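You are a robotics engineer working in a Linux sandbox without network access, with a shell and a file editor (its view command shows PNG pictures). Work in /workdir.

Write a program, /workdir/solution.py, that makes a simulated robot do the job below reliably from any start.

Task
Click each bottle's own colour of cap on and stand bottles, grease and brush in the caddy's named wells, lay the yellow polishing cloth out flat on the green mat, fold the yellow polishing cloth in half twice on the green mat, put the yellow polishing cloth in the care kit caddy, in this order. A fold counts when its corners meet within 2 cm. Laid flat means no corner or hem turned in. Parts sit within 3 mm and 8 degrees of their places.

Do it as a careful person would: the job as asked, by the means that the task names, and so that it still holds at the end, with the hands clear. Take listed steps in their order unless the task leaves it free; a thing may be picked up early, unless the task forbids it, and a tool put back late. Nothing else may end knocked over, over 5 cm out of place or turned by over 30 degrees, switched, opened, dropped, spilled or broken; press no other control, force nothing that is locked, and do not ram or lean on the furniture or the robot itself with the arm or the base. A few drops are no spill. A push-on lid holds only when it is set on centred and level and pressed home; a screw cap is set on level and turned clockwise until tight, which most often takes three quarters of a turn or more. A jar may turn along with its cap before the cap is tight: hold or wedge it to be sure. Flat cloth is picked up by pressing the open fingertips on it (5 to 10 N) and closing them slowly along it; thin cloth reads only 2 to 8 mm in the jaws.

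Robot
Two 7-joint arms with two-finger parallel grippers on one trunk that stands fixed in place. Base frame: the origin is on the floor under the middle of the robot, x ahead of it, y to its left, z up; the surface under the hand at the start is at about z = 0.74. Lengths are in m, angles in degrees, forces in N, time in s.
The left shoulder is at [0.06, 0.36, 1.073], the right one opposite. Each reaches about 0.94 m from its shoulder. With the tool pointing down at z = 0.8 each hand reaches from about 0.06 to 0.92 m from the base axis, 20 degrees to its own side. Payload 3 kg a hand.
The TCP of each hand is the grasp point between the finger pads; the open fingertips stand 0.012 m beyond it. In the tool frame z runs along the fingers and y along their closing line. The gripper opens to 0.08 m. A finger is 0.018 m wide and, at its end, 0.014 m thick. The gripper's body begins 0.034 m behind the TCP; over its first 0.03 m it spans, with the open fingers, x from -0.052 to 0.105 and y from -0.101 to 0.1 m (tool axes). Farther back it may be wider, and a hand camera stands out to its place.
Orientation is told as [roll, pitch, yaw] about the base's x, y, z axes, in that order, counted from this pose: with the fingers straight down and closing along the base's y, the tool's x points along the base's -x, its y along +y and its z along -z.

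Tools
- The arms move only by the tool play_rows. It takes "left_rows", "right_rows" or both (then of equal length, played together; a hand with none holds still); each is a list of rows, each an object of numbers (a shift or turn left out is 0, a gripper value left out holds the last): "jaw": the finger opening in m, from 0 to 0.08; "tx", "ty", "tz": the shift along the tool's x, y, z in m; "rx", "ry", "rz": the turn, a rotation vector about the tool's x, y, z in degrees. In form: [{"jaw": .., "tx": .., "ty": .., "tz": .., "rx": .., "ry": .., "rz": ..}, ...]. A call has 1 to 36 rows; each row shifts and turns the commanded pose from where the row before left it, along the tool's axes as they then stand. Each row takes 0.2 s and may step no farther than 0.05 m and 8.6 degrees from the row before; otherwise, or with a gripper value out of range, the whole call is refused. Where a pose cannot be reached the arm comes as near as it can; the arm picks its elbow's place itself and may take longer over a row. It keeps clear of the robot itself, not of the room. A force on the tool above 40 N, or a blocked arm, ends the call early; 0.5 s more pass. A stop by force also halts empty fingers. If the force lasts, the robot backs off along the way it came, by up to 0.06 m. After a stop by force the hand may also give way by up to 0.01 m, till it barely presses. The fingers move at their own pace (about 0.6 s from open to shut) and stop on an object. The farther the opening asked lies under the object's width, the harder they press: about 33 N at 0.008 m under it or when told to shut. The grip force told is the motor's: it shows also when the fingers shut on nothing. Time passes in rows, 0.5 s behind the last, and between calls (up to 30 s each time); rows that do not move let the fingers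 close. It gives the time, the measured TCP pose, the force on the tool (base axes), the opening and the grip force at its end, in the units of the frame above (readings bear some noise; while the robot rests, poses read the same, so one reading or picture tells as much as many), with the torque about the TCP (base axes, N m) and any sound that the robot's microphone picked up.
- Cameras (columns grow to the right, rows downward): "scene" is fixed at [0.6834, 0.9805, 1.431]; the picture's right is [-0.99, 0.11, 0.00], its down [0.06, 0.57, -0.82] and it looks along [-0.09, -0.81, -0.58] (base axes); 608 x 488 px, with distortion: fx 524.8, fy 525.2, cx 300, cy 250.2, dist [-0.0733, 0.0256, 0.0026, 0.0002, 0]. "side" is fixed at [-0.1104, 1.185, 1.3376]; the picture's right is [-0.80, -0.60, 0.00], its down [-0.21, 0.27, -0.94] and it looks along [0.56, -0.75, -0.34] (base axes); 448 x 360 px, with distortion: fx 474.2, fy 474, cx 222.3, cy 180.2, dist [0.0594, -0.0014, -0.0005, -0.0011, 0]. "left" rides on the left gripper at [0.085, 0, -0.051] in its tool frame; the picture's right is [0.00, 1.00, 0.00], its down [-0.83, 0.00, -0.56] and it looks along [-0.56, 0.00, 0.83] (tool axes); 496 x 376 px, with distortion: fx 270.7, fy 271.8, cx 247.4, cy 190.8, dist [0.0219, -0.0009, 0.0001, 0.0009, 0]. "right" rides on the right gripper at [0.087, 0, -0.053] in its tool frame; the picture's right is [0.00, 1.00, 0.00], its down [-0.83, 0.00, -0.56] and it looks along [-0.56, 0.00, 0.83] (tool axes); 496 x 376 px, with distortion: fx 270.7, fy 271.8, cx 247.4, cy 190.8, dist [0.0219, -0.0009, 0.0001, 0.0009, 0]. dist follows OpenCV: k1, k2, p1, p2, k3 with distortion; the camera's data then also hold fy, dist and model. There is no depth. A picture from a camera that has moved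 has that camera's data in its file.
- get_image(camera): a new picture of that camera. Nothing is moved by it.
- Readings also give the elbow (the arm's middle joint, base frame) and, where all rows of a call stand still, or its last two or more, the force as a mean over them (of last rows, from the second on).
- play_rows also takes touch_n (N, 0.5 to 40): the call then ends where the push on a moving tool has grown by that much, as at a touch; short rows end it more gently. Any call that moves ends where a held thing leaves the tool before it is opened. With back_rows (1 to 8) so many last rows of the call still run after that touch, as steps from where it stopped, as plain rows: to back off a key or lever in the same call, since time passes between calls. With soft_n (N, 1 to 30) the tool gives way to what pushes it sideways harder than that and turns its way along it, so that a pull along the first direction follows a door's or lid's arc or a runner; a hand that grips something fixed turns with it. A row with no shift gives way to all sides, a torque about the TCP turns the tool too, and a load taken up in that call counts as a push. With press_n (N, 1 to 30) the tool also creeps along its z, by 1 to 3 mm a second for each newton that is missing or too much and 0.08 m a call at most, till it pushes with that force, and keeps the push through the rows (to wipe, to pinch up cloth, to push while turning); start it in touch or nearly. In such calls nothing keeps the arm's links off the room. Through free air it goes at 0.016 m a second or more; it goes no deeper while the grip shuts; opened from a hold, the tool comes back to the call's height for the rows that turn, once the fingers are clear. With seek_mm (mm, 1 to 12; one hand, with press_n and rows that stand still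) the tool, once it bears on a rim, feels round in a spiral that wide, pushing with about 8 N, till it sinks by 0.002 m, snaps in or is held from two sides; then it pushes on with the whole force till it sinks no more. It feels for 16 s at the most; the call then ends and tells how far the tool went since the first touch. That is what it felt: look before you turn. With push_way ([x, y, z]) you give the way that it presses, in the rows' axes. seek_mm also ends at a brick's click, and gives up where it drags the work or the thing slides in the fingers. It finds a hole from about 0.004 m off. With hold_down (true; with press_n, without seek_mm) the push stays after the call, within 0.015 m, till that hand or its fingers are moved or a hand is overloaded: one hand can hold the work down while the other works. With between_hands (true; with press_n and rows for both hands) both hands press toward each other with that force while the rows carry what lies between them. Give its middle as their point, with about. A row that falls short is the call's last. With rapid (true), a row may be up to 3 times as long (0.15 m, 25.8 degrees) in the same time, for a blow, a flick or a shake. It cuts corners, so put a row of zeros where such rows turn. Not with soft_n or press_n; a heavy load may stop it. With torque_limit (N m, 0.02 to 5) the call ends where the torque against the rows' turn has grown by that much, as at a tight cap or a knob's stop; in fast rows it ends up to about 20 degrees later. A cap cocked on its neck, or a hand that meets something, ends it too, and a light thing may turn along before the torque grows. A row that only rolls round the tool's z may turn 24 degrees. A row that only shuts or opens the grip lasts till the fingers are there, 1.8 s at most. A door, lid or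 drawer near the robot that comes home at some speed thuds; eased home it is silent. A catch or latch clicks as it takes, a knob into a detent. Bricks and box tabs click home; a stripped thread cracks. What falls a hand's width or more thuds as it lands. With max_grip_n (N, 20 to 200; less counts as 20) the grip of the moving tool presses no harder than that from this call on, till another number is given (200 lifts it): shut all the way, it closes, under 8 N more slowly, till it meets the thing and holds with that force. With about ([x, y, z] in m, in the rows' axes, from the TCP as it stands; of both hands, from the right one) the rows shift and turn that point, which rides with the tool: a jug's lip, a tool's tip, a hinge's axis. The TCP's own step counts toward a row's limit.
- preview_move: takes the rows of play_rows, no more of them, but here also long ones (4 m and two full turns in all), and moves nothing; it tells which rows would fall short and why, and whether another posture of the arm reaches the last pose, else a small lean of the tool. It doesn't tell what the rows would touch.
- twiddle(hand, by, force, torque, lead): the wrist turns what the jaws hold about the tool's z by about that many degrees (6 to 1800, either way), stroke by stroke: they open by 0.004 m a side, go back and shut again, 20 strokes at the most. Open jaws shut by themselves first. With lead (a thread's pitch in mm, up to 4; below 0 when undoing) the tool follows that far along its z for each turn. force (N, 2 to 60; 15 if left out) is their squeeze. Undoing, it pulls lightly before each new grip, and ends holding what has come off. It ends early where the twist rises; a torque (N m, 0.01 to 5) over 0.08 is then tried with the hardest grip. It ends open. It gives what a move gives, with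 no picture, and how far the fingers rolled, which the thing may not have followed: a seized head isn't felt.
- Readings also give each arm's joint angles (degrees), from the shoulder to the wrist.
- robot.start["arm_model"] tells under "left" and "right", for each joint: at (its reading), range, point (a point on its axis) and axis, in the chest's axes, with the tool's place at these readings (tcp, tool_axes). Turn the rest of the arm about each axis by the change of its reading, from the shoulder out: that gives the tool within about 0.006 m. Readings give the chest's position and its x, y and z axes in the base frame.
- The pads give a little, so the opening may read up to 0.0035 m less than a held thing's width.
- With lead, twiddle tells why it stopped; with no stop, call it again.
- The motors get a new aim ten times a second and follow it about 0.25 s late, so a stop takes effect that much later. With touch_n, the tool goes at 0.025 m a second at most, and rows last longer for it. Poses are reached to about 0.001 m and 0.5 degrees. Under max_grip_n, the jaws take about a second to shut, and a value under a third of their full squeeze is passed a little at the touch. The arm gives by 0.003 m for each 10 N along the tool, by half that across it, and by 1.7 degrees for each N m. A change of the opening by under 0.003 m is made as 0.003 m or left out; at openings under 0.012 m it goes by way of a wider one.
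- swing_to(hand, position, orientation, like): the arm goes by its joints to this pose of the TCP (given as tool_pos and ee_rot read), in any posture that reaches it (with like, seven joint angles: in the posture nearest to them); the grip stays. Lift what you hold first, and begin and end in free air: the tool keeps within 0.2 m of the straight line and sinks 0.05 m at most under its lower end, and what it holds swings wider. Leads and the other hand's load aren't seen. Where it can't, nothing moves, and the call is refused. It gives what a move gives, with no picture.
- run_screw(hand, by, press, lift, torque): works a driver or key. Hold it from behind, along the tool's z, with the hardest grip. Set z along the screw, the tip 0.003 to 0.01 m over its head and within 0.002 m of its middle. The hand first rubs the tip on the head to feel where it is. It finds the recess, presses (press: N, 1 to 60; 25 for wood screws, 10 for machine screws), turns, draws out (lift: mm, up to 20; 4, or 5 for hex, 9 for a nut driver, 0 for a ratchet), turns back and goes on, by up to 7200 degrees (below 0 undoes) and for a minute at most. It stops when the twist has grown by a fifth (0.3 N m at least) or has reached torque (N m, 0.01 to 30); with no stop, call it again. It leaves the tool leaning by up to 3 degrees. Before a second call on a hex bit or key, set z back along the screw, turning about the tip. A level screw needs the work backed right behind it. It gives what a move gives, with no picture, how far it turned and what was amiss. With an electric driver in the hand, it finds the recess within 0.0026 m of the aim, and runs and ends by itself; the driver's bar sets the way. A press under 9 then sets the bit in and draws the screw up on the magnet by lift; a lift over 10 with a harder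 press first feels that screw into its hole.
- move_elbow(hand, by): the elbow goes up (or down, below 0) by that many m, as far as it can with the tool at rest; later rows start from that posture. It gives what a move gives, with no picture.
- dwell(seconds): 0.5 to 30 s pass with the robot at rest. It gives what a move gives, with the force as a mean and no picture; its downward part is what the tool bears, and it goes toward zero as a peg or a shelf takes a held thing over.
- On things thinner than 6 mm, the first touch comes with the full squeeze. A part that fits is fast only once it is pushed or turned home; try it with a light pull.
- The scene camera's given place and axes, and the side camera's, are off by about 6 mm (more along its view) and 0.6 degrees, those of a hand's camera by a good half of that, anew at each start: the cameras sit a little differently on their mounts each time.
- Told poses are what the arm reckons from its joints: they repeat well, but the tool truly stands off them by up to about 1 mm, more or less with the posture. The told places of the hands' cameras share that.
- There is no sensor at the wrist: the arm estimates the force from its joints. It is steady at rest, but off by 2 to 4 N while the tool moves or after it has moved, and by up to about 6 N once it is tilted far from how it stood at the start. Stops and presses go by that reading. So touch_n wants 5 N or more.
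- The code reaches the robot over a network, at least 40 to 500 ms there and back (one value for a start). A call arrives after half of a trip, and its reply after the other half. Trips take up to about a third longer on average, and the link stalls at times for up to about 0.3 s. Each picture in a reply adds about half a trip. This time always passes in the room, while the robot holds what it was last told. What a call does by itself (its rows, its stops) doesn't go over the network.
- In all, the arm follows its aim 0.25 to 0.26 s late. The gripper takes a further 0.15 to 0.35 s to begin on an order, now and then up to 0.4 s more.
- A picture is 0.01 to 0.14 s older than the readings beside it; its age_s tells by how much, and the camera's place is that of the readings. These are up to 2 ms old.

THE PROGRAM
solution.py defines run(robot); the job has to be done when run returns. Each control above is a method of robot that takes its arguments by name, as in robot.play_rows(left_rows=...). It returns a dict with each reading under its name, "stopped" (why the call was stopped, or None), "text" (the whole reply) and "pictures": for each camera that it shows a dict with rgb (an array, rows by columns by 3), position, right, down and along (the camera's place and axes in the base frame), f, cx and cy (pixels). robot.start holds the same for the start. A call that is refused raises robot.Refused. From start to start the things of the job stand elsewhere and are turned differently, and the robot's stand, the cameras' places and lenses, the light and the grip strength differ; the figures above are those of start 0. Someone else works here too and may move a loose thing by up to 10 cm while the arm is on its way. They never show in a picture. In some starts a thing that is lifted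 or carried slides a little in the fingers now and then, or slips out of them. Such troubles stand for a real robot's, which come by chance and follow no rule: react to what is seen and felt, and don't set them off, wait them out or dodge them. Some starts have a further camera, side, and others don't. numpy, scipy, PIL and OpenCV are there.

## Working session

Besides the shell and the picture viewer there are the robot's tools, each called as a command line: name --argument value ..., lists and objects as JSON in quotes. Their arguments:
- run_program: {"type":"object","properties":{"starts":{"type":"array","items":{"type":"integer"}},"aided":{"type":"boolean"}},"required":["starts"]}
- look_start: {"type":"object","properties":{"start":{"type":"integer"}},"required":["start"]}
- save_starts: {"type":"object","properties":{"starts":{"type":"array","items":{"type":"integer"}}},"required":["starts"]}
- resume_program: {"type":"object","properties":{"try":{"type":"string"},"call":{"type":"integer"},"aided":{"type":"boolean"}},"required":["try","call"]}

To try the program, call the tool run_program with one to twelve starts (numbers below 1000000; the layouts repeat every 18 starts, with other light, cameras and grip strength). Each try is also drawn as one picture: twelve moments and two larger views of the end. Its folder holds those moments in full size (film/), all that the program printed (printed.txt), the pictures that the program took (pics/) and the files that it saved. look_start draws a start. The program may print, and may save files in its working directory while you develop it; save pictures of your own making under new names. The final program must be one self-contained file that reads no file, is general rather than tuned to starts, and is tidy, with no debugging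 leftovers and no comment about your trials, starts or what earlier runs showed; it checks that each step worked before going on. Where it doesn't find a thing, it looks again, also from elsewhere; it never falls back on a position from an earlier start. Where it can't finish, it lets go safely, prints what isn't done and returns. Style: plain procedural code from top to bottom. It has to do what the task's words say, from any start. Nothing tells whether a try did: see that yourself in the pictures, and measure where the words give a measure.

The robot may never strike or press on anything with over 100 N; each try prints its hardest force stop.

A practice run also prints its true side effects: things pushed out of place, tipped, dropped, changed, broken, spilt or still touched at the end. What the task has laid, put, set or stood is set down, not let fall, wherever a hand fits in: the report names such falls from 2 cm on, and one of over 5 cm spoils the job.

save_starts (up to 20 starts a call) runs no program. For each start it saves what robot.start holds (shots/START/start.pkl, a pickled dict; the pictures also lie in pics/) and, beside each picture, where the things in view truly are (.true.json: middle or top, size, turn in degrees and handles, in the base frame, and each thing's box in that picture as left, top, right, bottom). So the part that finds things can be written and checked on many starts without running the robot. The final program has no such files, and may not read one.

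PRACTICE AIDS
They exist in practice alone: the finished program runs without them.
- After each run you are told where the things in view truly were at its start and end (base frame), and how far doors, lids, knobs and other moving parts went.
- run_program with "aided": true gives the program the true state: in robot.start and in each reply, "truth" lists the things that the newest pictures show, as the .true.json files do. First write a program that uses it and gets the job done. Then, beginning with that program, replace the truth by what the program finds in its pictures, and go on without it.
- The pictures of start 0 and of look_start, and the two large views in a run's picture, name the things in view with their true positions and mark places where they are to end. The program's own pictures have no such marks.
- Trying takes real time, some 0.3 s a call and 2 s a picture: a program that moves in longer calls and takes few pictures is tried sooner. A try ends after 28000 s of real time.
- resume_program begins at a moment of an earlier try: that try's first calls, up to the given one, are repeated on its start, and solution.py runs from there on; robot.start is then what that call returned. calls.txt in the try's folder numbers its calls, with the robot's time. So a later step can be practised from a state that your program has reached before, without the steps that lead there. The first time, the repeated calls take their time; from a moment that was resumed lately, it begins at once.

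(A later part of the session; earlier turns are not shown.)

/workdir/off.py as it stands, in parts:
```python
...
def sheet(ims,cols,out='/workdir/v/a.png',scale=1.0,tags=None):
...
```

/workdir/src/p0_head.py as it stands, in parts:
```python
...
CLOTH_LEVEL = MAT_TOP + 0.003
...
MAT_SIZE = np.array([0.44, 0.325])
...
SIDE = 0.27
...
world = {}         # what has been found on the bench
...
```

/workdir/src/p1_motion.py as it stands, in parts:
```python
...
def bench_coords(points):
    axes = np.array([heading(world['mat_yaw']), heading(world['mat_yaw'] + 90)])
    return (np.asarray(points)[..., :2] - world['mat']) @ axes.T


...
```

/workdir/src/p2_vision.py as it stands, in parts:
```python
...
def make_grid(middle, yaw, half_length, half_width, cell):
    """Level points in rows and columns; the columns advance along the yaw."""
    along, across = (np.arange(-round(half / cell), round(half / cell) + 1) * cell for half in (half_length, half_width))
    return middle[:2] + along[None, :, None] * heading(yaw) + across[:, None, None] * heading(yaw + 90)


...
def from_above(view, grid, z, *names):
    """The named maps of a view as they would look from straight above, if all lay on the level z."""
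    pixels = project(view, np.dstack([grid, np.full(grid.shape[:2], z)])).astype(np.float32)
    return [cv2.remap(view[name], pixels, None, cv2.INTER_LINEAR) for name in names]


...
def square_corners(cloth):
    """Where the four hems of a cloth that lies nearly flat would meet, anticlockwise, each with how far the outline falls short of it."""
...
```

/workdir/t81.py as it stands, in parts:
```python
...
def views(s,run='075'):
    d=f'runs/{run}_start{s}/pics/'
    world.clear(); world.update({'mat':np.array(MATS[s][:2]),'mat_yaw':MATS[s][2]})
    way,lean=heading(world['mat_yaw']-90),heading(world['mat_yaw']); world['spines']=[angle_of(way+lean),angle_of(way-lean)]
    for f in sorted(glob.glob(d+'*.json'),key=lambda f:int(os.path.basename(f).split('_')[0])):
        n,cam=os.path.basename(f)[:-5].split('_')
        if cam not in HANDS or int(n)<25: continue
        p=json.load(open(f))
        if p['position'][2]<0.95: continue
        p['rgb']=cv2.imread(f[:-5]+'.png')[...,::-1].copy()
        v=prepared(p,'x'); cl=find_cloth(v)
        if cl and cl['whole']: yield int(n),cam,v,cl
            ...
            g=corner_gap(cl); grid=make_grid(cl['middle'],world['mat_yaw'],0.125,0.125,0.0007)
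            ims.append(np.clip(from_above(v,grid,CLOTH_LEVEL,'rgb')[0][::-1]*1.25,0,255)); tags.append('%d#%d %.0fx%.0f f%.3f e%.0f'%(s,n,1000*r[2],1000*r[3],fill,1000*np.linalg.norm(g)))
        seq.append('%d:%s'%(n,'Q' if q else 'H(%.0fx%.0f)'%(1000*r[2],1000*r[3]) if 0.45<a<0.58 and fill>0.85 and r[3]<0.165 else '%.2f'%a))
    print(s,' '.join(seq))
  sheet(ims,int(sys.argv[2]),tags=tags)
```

View /workdir/v/a.png

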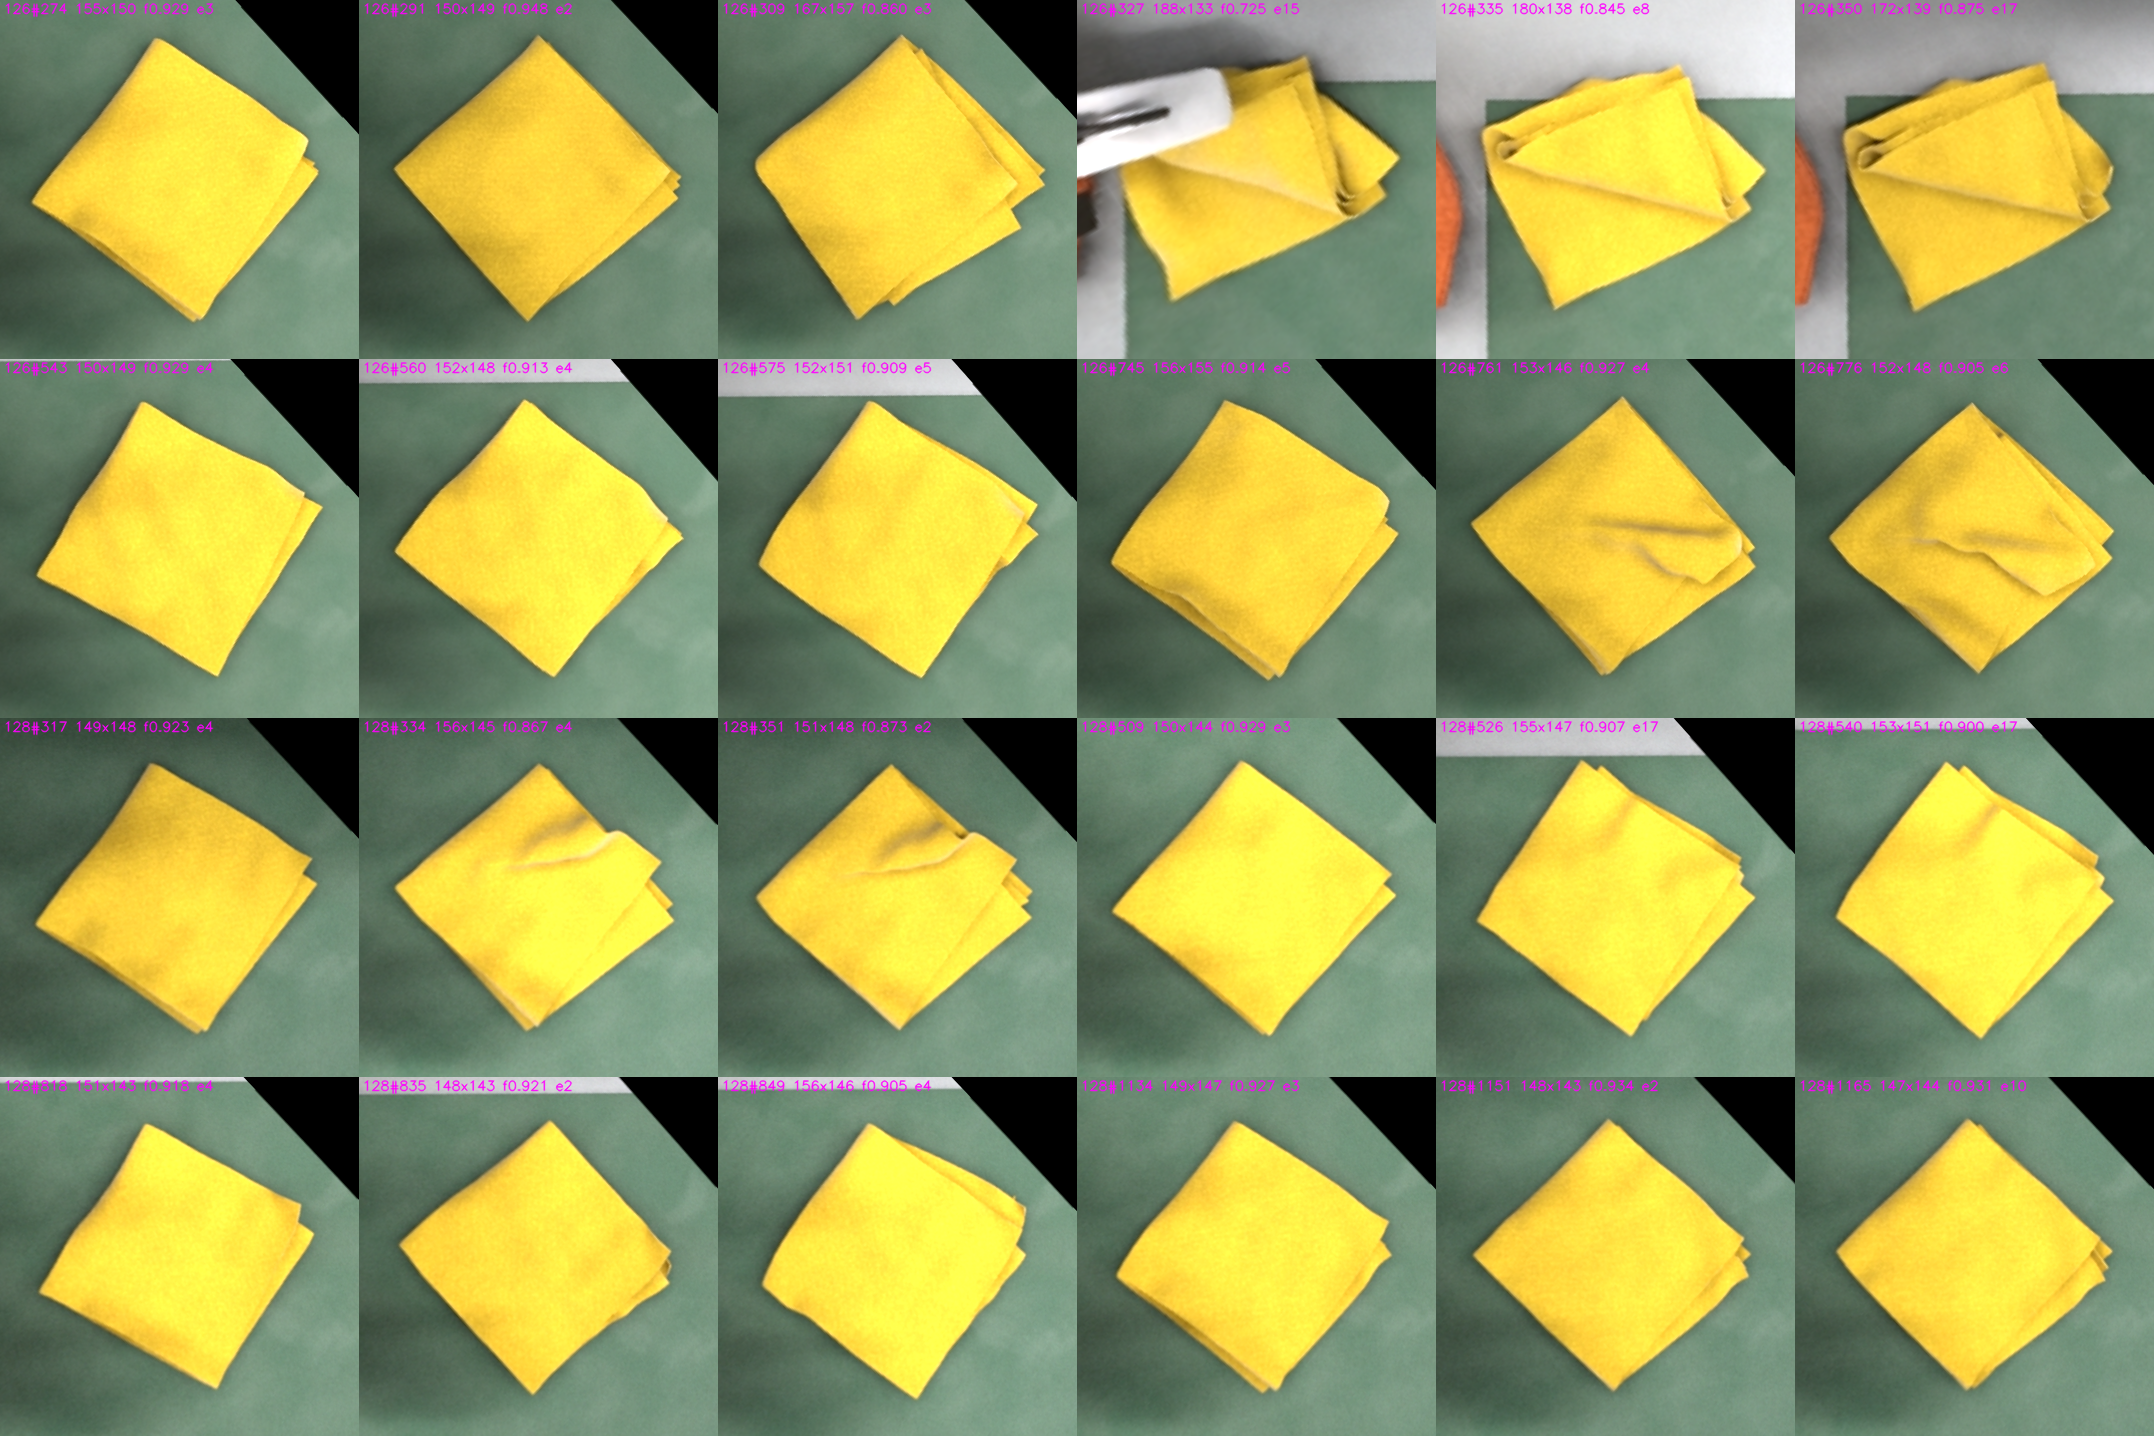

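```bash
cd /workdir && sed -i "s/'mat_yaw':MATS\[s\]\[2\]/'mat_yaw':MATS[s][2]-90/; s/'%d#%d %.0fx%.0f f%.3f e%.0f'%(s,n,1000\*r\[2\],1000\*r\[3\],fill,1000\*np.linalg.norm(g)))/'%d#%d %.0fx%.0f f%.3f e%.1f'%(s,n,1000*r[2],1000*r[3],fill,1000*np.linalg.norm(g))); print('   ',tags[-1])/" t81.py && sed -i "s#sheet(ims,int(sys.argv\[2\]),tags=tags)#sheet(ims,int(sys.argv[2]),out=sys.argv[3],tags=tags)#" t81.py && (python3 t81.py 126,128 6 v/b.png > o1.txt & python3 t81.py 120,121,122,123 6 v/c.png > o2.txt & python3 t81.py 124,125,127,129,130,131 6 v/d.png > o3.txt; wait); grep '#' o1.txt; cat o2.txt o3.txt
```

```text
    126#274 155x150 f0.929 e19.6
    126#291 150x149 f0.948 e21.3
    126#309 167x157 f0.860 e46.2
    126#327 188x133 f0.725 e33.3
    126#335 180x138 f0.845 e34.5
    126#350 172x139 f0.875 e30.0
    126#446 198x182 f0.640 e5.8
    126#543 150x149 f0.929 e14.5
    126#560 152x148 f0.913 e14.6
    126#575 152x151 f0.909 e25.3
    126#589 157x153 f0.712 e27.9
    126#595 159x148 f0.897 e27.8
    126#611 153x151 f0.702 e19.0
    126#617 153x148 f0.922 e9.7
    126#633 163x163 f0.708 e10.5
    126#639 163x159 f0.871 e24.4
    126#745 156x155 f0.914 e20.1
    126#761 153x146 f0.927 e17.4
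    126#776 152x148 f0.905 e20.7
    128#317 149x148 f0.923 e18.4
    128#334 156x145 f0.867 e40.8
    128#351 151x148 f0.873 e42.0
    128#379 161x147 f0.722 e4.6
    128#509 150x144 f0.929 e15.8
    128#526 155x147 f0.907 e25.9
    128#540 153x151 f0.900 e21.8
    128#818 151x143 f0.918 e14.7
    128#835 148x143 f0.921 e18.3
    128#849 156x146 f0.905 e18.7
    128#870 145x145 f0.914 e16.2
    128#884 168x147 f0.863 e50.7
    128#1134 149x147 f0.927 e18.7
    128#1151 148x143 f0.934 e23.6
    128#1165 147x144 f0.931 e28.3
    128#1179 150x148 f0.903 e36.3
    128#1200 147x142 f0.926 e3.9
    128#1215 174x164 f0.645 e48.3
    128#1221 172x160 f0.799 e36.7
    120#260 153x152 f0.918 e23.6
    120#275 150x145 f0.942 e21.2
    120#291 151x149 f0.922 e24.0
    120#827 158x147 f0.917 e23.3
    120#841 154x153 f0.878 e38.7
    120#855 154x153 f0.867 e42.8
    120#1007 150x146 f0.937 e12.1
    120#1009 149x149 f0.923 e10.4
120 42:0.24 81:0.09 91:0.19 155:0.27 189:1.01 215:1.04 224:1.04 243:H(282x144) 260:Q 275:Q 291:Q 306:0.37 312:0.40 327:0.37 344:0.63 364:0.84 376:0.80 393:1.03 418:1.04 429:1.05 437:1.05 461:1.03 485:1.05 499:1.06 510:1.06 531:1.05 538:1.05 560:1.05 568:1.06 577:1.06 599:1.06 606:1.06 613:1.06 637:1.05 645:1.05 655:1.05 678:1.03 697:1.02 714:1.01 739:1.03 750:1.04 775:1.04 790:1.06 810:H(284x145) 827:Q 841:Q 855:Q 871:0.45 886:0.56 907:0.59 922:0.94 932:0.92 947:1.02 970:1.05 991:H(283x144) 1007:Q 1009:Q 1023:0.26 1031:0.26
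    121#327 145x145 f0.965 e6.1
    121#329 149x148 f0.923 e6.5
121 50:0.30 104:0.18 113:0.20 150:0.30 202:0.29 219:0.41 237:0.84 256:0.85 279:1.03 292:1.03 311:H(282x144) 327:Q 329:Q 345:0.27
    122#286 149x147 f0.952 e7.4
    122#289 149x148 f0.935 e13.7
122 101:0.05 121:0.32 140:0.18 149:0.04 175:0.30 210:0.92 238:1.06 251:1.07 271:H(282x147) 286:Q 289:Q 305:0.28 312:0.29
    123#292 152x145 f0.923 e20.9
    123#308 151x146 f0.912 e32.5
    123#324 153x153 f0.875 e45.6
    123#340 154x153 f0.753 e24.6
    123#346 156x146 f0.891 e23.6
    123#466 146x146 f0.933 e15.8
    123#469 148x147 f0.937 e12.8
123 61:0.25 80:0.20 89:0.18 136:0.06 147:0.17 171:0.27 205:0.86 224:0.83 246:1.03 254:1.04 274:H(279x143) 292:Q 308:Q 324:Q 340:Q 346:Q 361:0.25 378:0.33 393:0.50 408:0.57 431:1.02 449:H(279x143) 466:Q 469:Q 486:0.25 494:0.25
    124#340 144x141 f0.938 e11.7
    124#343 145x145 f0.936 e5.6
124 43:0.24 134:0.04 144:0.20 176:0.15 184:0.04 207:0.25 223:0.32 230:0.38 246:0.86 261:0.98 284:1.01 295:1.02 303:1.02 322:H(279x141) 340:Q 343:Q 360:0.24 369:0.25 379:0.25 388:0.25 396:0.27
    125#312 151x147 f0.925 e18.5
    125#327 157x150 f0.889 e18.3
    125#342 166x153 f0.861 e30.9
    125#357 174x152 f0.695 e34.0
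    125#363 173x152 f0.846 e52.8
    125#474 147x144 f0.954 e8.2
    125#476 148x147 f0.924 e7.7
125 43:0.23 82:0.06 91:0.14 172:0.25 187:0.37 203:0.59 236:0.98 264:1.03 277:1.03 297:H(280x145) 312:Q 327:Q 342:Q 357:Q 363:Q 378:0.35 395:0.64 418:1.03 429:1.03 439:1.03 459:H(280x145) 474:Q 476:Q 493:0.27 500:0.27
    127#263 149x146 f0.968 e7.1
    127#266 149x148 f0.942 e7.9
127 80:0.16 90:0.10 101:0.30 111:0.28 121:0.08 130:0.17 155:0.28 188:0.91 214:1.05 227:1.04 245:H(286x146) 263:Q 266:Q 284:0.28 292:0.28
    129#315 156x153 f0.921 e2.0
    129#332 157x152 f0.923 e19.8
    129#347 161x153 f0.909 e26.9
    129#452 153x148 f0.957 e7.3
    129#455 152x149 f0.914 e15.3
129 103:0.17 112:0.25 177:0.30 193:0.78 209:0.85 228:0.84 254:1.07 267:1.07 276:1.07 297:H(288x147) 315:Q 332:Q 347:Q 362:0.43 378:0.61 404:1.09 416:1.09 435:H(289x147) 452:Q 455:Q 472:0.28 482:0.29
    130#623 151x148 f0.948 e11.3
    130#627 151x150 f0.924 e10.3
130 80:0.16 89:0.23 100:0.30 109:0.29 154:0.27 185:0.42 203:0.42 225:0.44 241:0.96 267:1.02 291:1.06 302:1.06 313:1.06 337:1.06 352:1.06 363:1.06 386:1.06 402:1.05 428:1.07 444:1.06 470:1.06 484:1.06 498:1.06 521:1.04 531:1.05 541:1.05 569:1.06 584:1.07 607:H(284x147) 623:Q 627:Q 645:0.29 654:0.29
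    131#269 150x146 f0.954 e9.3
    131#271 149x147 f0.931 e8.0
131 79:0.11 89:0.25 136:0.18 145:0.08 170:0.28 187:0.49 204:0.89 232:1.06 253:H(284x148) 269:Q 271:Q 288:0.29 296:0.29
```

View /workdir/v/c.png

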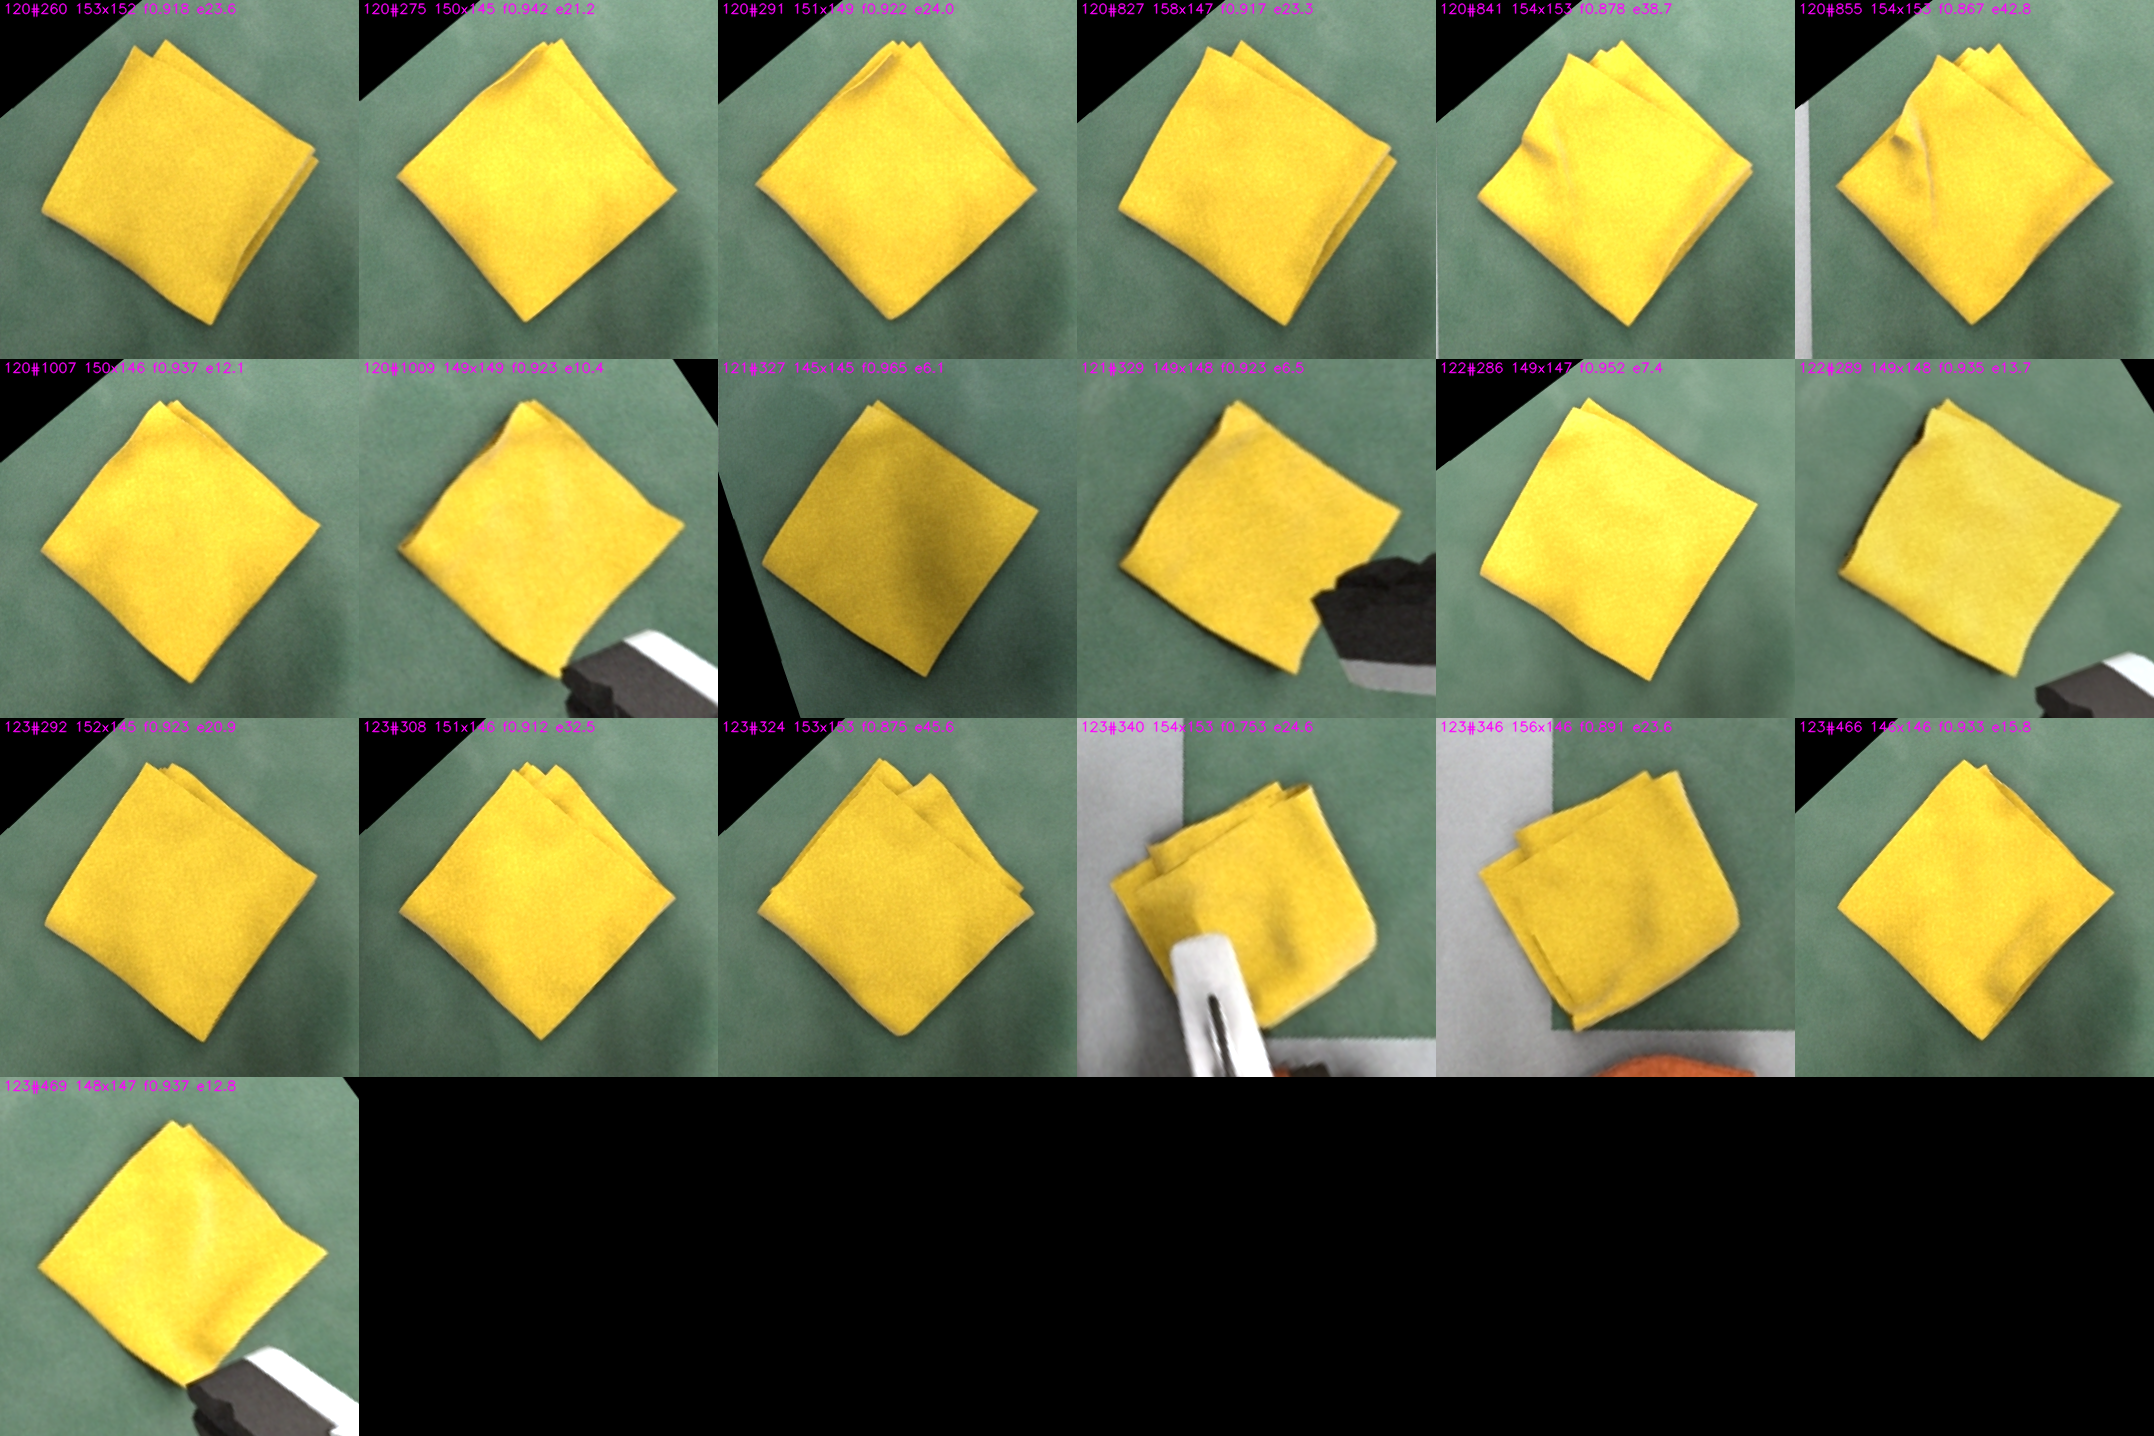

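View /workdir/v/d.png

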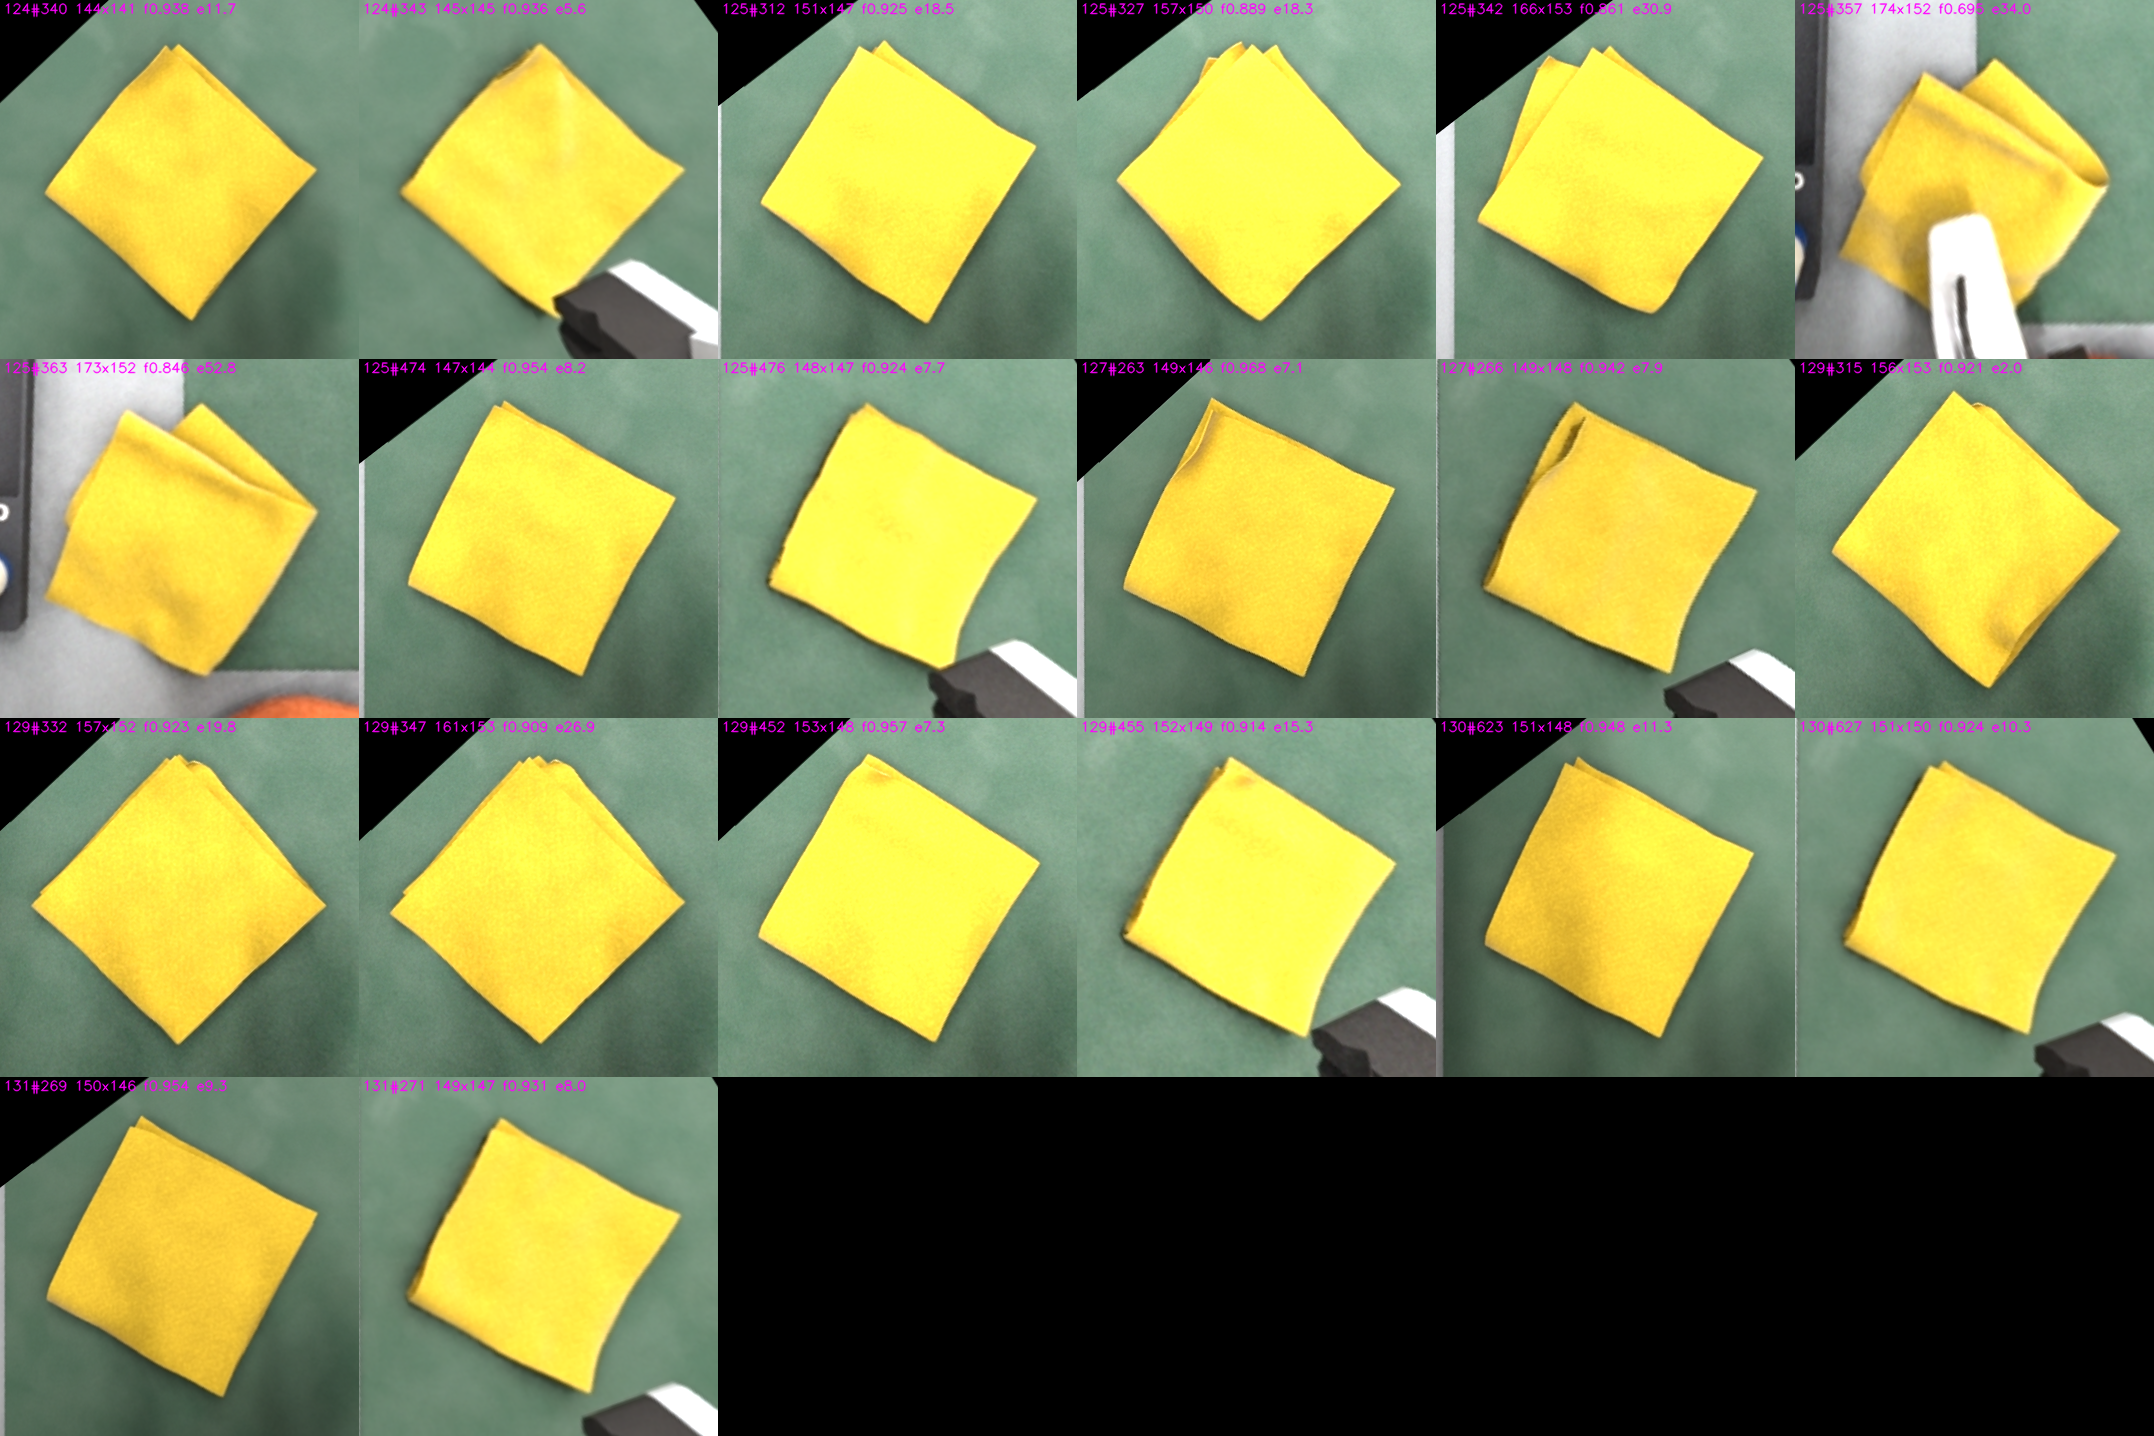

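```bash
cd /workdir && for r in runs/07[1-4]_*; do grep -h "C| see\|C| even" $r/out.txt 2>/dev/null | grep -B1 -A1 "even_l" | grep -o "gap.*\|even" | cut -c1-110 | sed "s/^/${r#runs/} /"; done | head -60; cat > t82.py <<'E'
from t81 import *
import t81
s=int(sys.argv[1]); ims=[];tags=[]
for n,cam,v,cl in views(s):
    a=cl['area']/SIDE**2
    if a>0.98 and s in(120,130):
        Q=square_corners(cl); P=np.array([q['at'] for q in Q]); B=bench_coords(cl['outline'])
        print(s,n,'min %.0f over %.0f'%(1000*np.linalg.norm(P-np.roll(P,1,0),axis=1).min(),1000*(np.abs(B)-MAT_SIZE/2).max()),[(round(1000*q['short'],1),*np.sign(bench_coords(q['at'])-bench_coords(cl['middle'])).astype(int).tolist()) for q in Q])
    if s in (124,127) and bench_coords(cl['middle'])[0]<-0.3 and bench_coords(cl['middle'])[1]>-0.1 and n>270:
        grid=make_grid(cl['middle'],world['mat_yaw'],0.11,0.11,0.0006); ims.append(np.clip(from_above(v,grid,CLOTH_LEVEL,'rgb')[0][::-1]*1.1,0,255)); tags.append(n)
if ims: sheet(ims,5,out=f'v/e{s}.png',tags=tags)
E
(python3 t82.py 120 > o1.txt & python3 t82.py 130 > o2.txt & python3 t82.py 124 & python3 t82.py 127; wait); cat o1.txt o2.txt; python3 -c "
from off import *
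sheet([cv2.imread('v/e%d.png'%s)[...,::-1] for s in (124,127)],1)"
```

```text
072_start42 gap 17 est [15, -2, -15] top-down [[-1, -4, 13], [3, 10, 9], [1, -2, 9], [-3, -5, 4]]
072_start42 even
072_start42 gap 13 est [6, 0, -6] top-down [[0, -4, 13], [2, 8, 9], [1, -1, 8], [-2, -3, 4]]
072_start46 gap 21 est [19, 3, -19] top-down [[-2, 14, 10], [0, -5, 10], [0, -4, 4], [1, -5, 3]]
072_start46 even
072_start46 gap 9 est [6, 2, -6] top-down [[0, 3, 11], [0, -4, 10], [0, 0, 5], [1, 0, 3]]
072_start47 gap 17 est [14, 2, -14] top-down [[3, 8, 14], [-2, -1, 8], [0, -2, 5], [-1, -5, 3]]
072_start47 even
072_start47 gap 11 est [10, -1, -10] top-down [[3, 3, 13], [-2, -3, 8], [0, 0, 5], [0, 0, 3]]
072_start48 gap 23 est [21, 11, -18] top-down [[3, -5, 9], [3, -6, 7], [1, -3, 6], [-8, 13, 4]]
072_start48 even
072_start48 gap 9 est [10, 7, -7] top-down [[2, -3, 9], [-3, 4, 8], [2, -4, 7], [-1, 3, 5]]
072_start49 gap 22 est [13, 1, -13] top-down [[-4, 6, 16], [-7, -6, 13], [-2, -6, 12], [13, 5, 12]]
072_start49 even
072_start49 gap 22 est [6, 2, -5] top-down [[-3, 1, 17], [-8, -5, 12], [12, 6, 12], [-1, -3, 11]]
072_start53 gap 25 est [27, 17, -22] top-down [[-10, 15, 9], [2, -6, 7], [5, -4, 5], [2, -5, 3]]
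072_start53 even
072_start53 gap 25 est [27, 16, -22] top-down [[-9, 15, 10], [3, -6, 7], [5, -4, 5], [1, -6, 3]]
072_start53 even
072_start53 gap 10 est [10, 6, -8] top-down [[-2, 4, 11], [1, -5, 7], [3, -2, 5], [-2, 3, 3]]
074_start54 gap 18 est [13, -1, -13] top-down [[0, 12, 8], [2, -4, 5], [-4, -3, 4], [1, -5, 3]]
074_start54 even
074_start54 gap 10 est [4, 2, -4] top-down [[0, 6, 7], [2, -1, 5], [-4, -1, 4], [1, -3, 3]]
074_start55 gap 31 est [21, 1, -21] top-down [[-1, 17, 22], [-5, -1, 9], [3, -7, 7], [3, -8, 3]]
074_start55 even
074_start55 gap 23 est [2, -1, 2] top-down [[-1, 7, 24], [-5, -2, 10], [2, -3, 7], [4, -1, 3]]
074_start58 gap 20 est [13, -2, -13] top-down [[1, -2, 17], [-3, -4, 9], [2, 13, 7], [0, -7, 3]]
074_start58 even
074_start58 gap 18 est [4, 0, -4] top-down [[1, -3, 17], [-2, -4, 8], [1, 12, 8], [0, -5, 3]]
074_start59 gap 19 est [15, 2, -15] top-down [[-2, 13, 7], [-2, -5, 4], [2, -5, 4], [1, -4, 3]]
074_start59 even
074_start59 gap 11 est [9, 3, -9] top-down [[-2, 7, 8], [-2, -3, 4], [2, -3, 4], [2, -1, 3]]
074_start63 gap 22 est [15, 0, -15] top-down [[-1, -5, 10], [-2, 15, 6], [1, -5, 5], [2, -6, 3]]
074_start63 even
074_start63 gap 14 est [6, 1, -5] top-down [[-1, -3, 10], [-3, 8, 9], [1, -2, 5], [3, -3, 3]]
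074_start66 gap 16 est [15, 1, -15] top-down [[-2, -3, 8], [0, 11, 8], [-1, -3, 7], [3, -5, 7]]
074_start66 even
074_start66 gap 7 est [4, 2, -3] top-down [[0, 3, 10], [-2, -1, 8], [3, -2, 7], [-1, 0, 6]]
074_start68 gap 15 est [15, 2, -15] top-down [[-1, 10, 11], [-2, -5, 9], [3, -2, 7], [0, -3, 5]]
074_start68 even
074_start68 gap 8 est [7, 3, -7] top-down [[-1, 4, 11], [-2, -4, 8], [3, 0, 6], [1, 0, 5]]
120 189 min 267 over 73 [(np.float64(0.6), -1, 1), (np.float64(3.8), -1, -1), (np.float64(4.4), 1, -1), (np.float64(7.0), 1, 1)]
120 215 min 272 over 12 [(np.float64(8.3), -1, 1), (np.float64(0.9), -1, -1), (np.float64(2.5), 1, -1), (np.float64(4.2), 1, 1)]
120 224 min 272 over 13 [(np.float64(6.6), -1, 1), (np.float64(0.8), -1, -1), (np.float64(2.7), 1, -1), (np.float64(4.1), 1, 1)]
120 393 min 270 over 67 [(np.float64(4.2), -1, 1), (np.float64(16.8), -1, -1), (np.float64(2.1), 1, -1), (np.float64(7.6), 1, 1)]
120 418 min 274 over 6 [(np.float64(16.2), -1, 1), (np.float64(2.5), -1, -1), (np.float64(8.7), 1, -1), (np.float64(6.2), 1, 1)]
120 429 min 274 over 8 [(np.float64(16.9), -1, 1), (np.float64(2.1), -1, -1), (np.float64(4.6), 1, -1), (np.float64(4.9), 1, 1)]
120 437 min 274 over 10 [(np.float64(17.5), -1, 1), (np.float64(3.2), -1, -1), (np.float64(4.0), 1, -1), (np.float64(5.0), 1, 1)]
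120 461 min 267 over 35 [(np.float64(4.4), 1, 1), (np.float64(3.2), -1, 1), (np.float64(14.2), -1, -1), (np.float64(4.7), 1, -1)]
120 485 min 274 over -7 [(np.float64(5.8), 1, 1), (np.float64(12.8), -1, 1), (np.float64(2.0), -1, -1), (np.float64(13.7), 1, -1)]
120 499 min 276 over -2 [(np.float64(5.0), 1, 1), (np.float64(20.3), -1, 1), (np.float64(2.0), -1, -1), (np.float64(4.6), 1, -1)]
120 510 min 276 over -1 [(np.float64(4.7), 1, 1), (np.float64(20.3), -1, 1), (np.float64(2.2), -1, -1), (np.float64(4.6), 1, -1)]
120 531 min 273 over 13 [(np.float64(13.1), -1, 1), (np.float64(2.0), -1, -1), (np.float64(0.5), 1, -1), (np.float64(4.9), 1, 1)]
120 538 min 274 over 22 [(np.float64(20.3), -1, 1), (np.float64(0.9), -1, -1), (np.float64(0.9), 1, -1), (np.float64(5.1), 1, 1)]
120 560 min 275 over 0 [(np.float64(13.7), -1, 1), (np.float64(0.9), -1, -1), (np.float64(0.3), 1, -1), (np.float64(5.3), 1, 1)]
120 568 min 274 over 7 [(np.float64(18.5), -1, 1), (np.float64(1.0), -1, -1), (np.float64(0.3), 1, -1), (np.float64(5.5), 1, 1)]
120 577 min 274 over 7 [(np.float64(5.1), 1, 1), (np.float64(18.9), -1, 1), (np.float64(1.1), -1, -1), (np.float64(0.7), 1, -1)]
120 599 min 274 over -1 [(np.float64(13.4), -1, 1), (np.float64(2.1), -1, -1), (np.float64(1.7), 1, -1), (np.float64(5.0), 1, 1)]
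120 606 min 276 over 5 [(np.float64(4.6), 1, 1), (np.float64(20.1), -1, 1), (np.float64(0.3), -1, -1), (np.float64(2.8), 1, -1)]
120 613 min 276 over 5 [(np.float64(4.9), 1, 1), (np.float64(20.2), -1, 1), (np.float64(0.2), -1, -1), (np.float64(2.7), 1, -1)]
120 637 min 274 over -1 [(np.float64(5.3), 1, 1), (np.float64(12.9), -1, 1), (np.float64(3.6), -1, -1), (np.float64(2.1), 1, -1)]
120 645 min 273 over 5 [(np.float64(5.5), 1, 1), (np.float64(19.3), -1, 1), (np.float64(3.6), -1, -1), (np.float64(1.8), 1, -1)]
120 655 min 273 over 4 [(np.float64(5.8), 1, 1), (np.float64(19.1), -1, 1), (np.float64(3.5), -1, -1), (np.float64(1.5), 1, -1)]
120 678 min 270 over 34 [(np.float64(1.9), 1, 1), (np.float64(4.4), -1, 1), (np.float64(15.8), -1, -1), (np.float64(1.5), 1, -1)]
120 697 min 267 over 34 [(np.float64(5.0), 1, 1), (np.float64(5.8), -1, 1), (np.float64(16.7), -1, -1), (np.float64(2.0), 1, -1)]
120 714 min 263 over 27 [(np.float64(9.1), 1, 1), (np.float64(6.5), -1, 1), (np.float64(18.1), -1, -1), (np.float64(2.1), 1, -1)]
120 739 min 270 over 14 [(np.float64(7.1), 1, 1), (np.float64(5.1), -1, 1), (np.float64(12.1), -1, -1), (np.float64(1.4), 1, -1)]
120 750 min 275 over 34 [(np.float64(6.5), -1, 1), (np.float64(12.9), -1, -1), (np.float64(2.0), 1, -1), (np.float64(5.9), 1, 1)]
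120 775 min 274 over -2 [(np.float64(5.6), 1, 1), (np.float64(12.9), -1, 1), (np.float64(2.2), -1, -1), (np.float64(9.6), 1, -1)]
120 790 min 273 over -1 [(np.float64(4.6), 1, 1), (np.float64(8.1), -1, 1), (np.float64(2.4), -1, -1), (np.float64(5.7), 1, -1)]
120 947 min 271 over 46 [(np.float64(4.0), -1, 1), (np.float64(7.1), -1, -1), (np.float64(1.5), 1, -1), (np.float64(9.9), 1, 1)]
120 970 min 275 over 0 [(np.float64(4.4), 1, 1), (np.float64(6.8), -1, 1), (np.float64(3.7), -1, -1), (np.float64(7.0), 1, -1)]
130 267 min 268 over 15 [(np.float64(5.8), -1, 1), (np.float64(23.2), -1, -1), (np.float64(2.8), 1, -1), (np.float64(6.0), 1, 1)]
130 291 min 275 over -6 [(np.float64(6.4), 1, 1), (np.float64(21.1), -1, 1), (np.float64(2.3), -1, -1), (np.float64(5.6), 1, -1)]
130 302 min 278 over 15 [(np.float64(4.3), 1, 1), (np.float64(20.6), -1, 1), (np.float64(2.6), -1, -1), (np.float64(5.8), 1, -1)]
130 313 min 277 over 24 [(np.float64(5.5), 1, 1), (np.float64(20.1), -1, 1), (np.float64(3.4), -1, -1), (np.float64(5.7), 1, -1)]
130 337 min 275 over -2 [(np.float64(19.4), -1, 1), (np.float64(1.0), -1, -1), (np.float64(3.7), 1, -1), (np.float64(5.4), 1, 1)]
130 352 min 275 over 21 [(np.float64(19.8), -1, 1), (np.float64(1.2), -1, -1), (np.float64(3.7), 1, -1), (np.float64(5.0), 1, 1)]
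130 363 min 277 over 26 [(np.float64(19.6), -1, 1), (np.float64(0.4), -1, -1), (np.float64(4.0), 1, -1), (np.float64(4.8), 1, 1)]
130 386 min 274 over 1 [(np.float64(20.3), -1, 1), (np.float64(1.4), -1, -1), (np.float64(3.5), 1, -1), (np.float64(5.3), 1, 1)]
130 402 min 275 over 24 [(np.float64(20.2), -1, 1), (np.float64(1.4), -1, -1), (np.float64(3.1), 1, -1), (np.float64(5.2), 1, 1)]
130 428 min 275 over -2 [(np.float64(20.3), -1, 1), (np.float64(1.1), -1, -1), (np.float64(3.4), 1, -1), (np.float64(5.7), 1, 1)]
130 444 min 276 over 22 [(np.float64(20.0), -1, 1), (np.float64(1.2), -1, -1), (np.float64(3.3), 1, -1), (np.float64(4.9), 1, 1)]
130 470 min 276 over 5 [(np.float64(17.6), -1, 1), (np.float64(3.1), -1, -1), (np.float64(2.5), 1, -1), (np.float64(5.7), 1, 1)]
130 484 min 277 over 6 [(np.float64(17.1), -1, 1), (np.float64(3.3), -1, -1), (np.float64(2.2), 1, -1), (np.float64(5.3), 1, 1)]
130 498 min 277 over 6 [(np.float64(17.1), -1, 1), (np.float64(3.2), -1, -1), (np.float64(2.2), 1, -1), (np.float64(5.5), 1, 1)]
130 521 min 271 over 11 [(np.float64(3.1), 1, 1), (np.float64(17.2), -1, 1), (np.float64(2.3), -1, -1), (np.float64(0.9), 1, -1)]
130 531 min 273 over 11 [(np.float64(2.0), 1, 1), (np.float64(16.5), -1, 1), (np.float64(2.3), -1, -1), (np.float64(1.2), 1, -1)]
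130 541 min 273 over 10 [(np.float64(1.8), 1, 1), (np.float64(15.8), -1, 1), (np.float64(2.0), -1, -1), (np.float64(1.3), 1, -1)]
130 569 min 277 over -2 [(np.float64(3.8), 1, 1), (np.float64(5.2), -1, 1), (np.float64(13.3), -1, -1), (np.float64(6.3), 1, -1)]
130 584 min 278 over -1 [(np.float64(3.2), 1, 1), (np.float64(5.3), -1, 1), (np.float64(7.4), -1, -1), (np.float64(6.4), 1, -1)]
```

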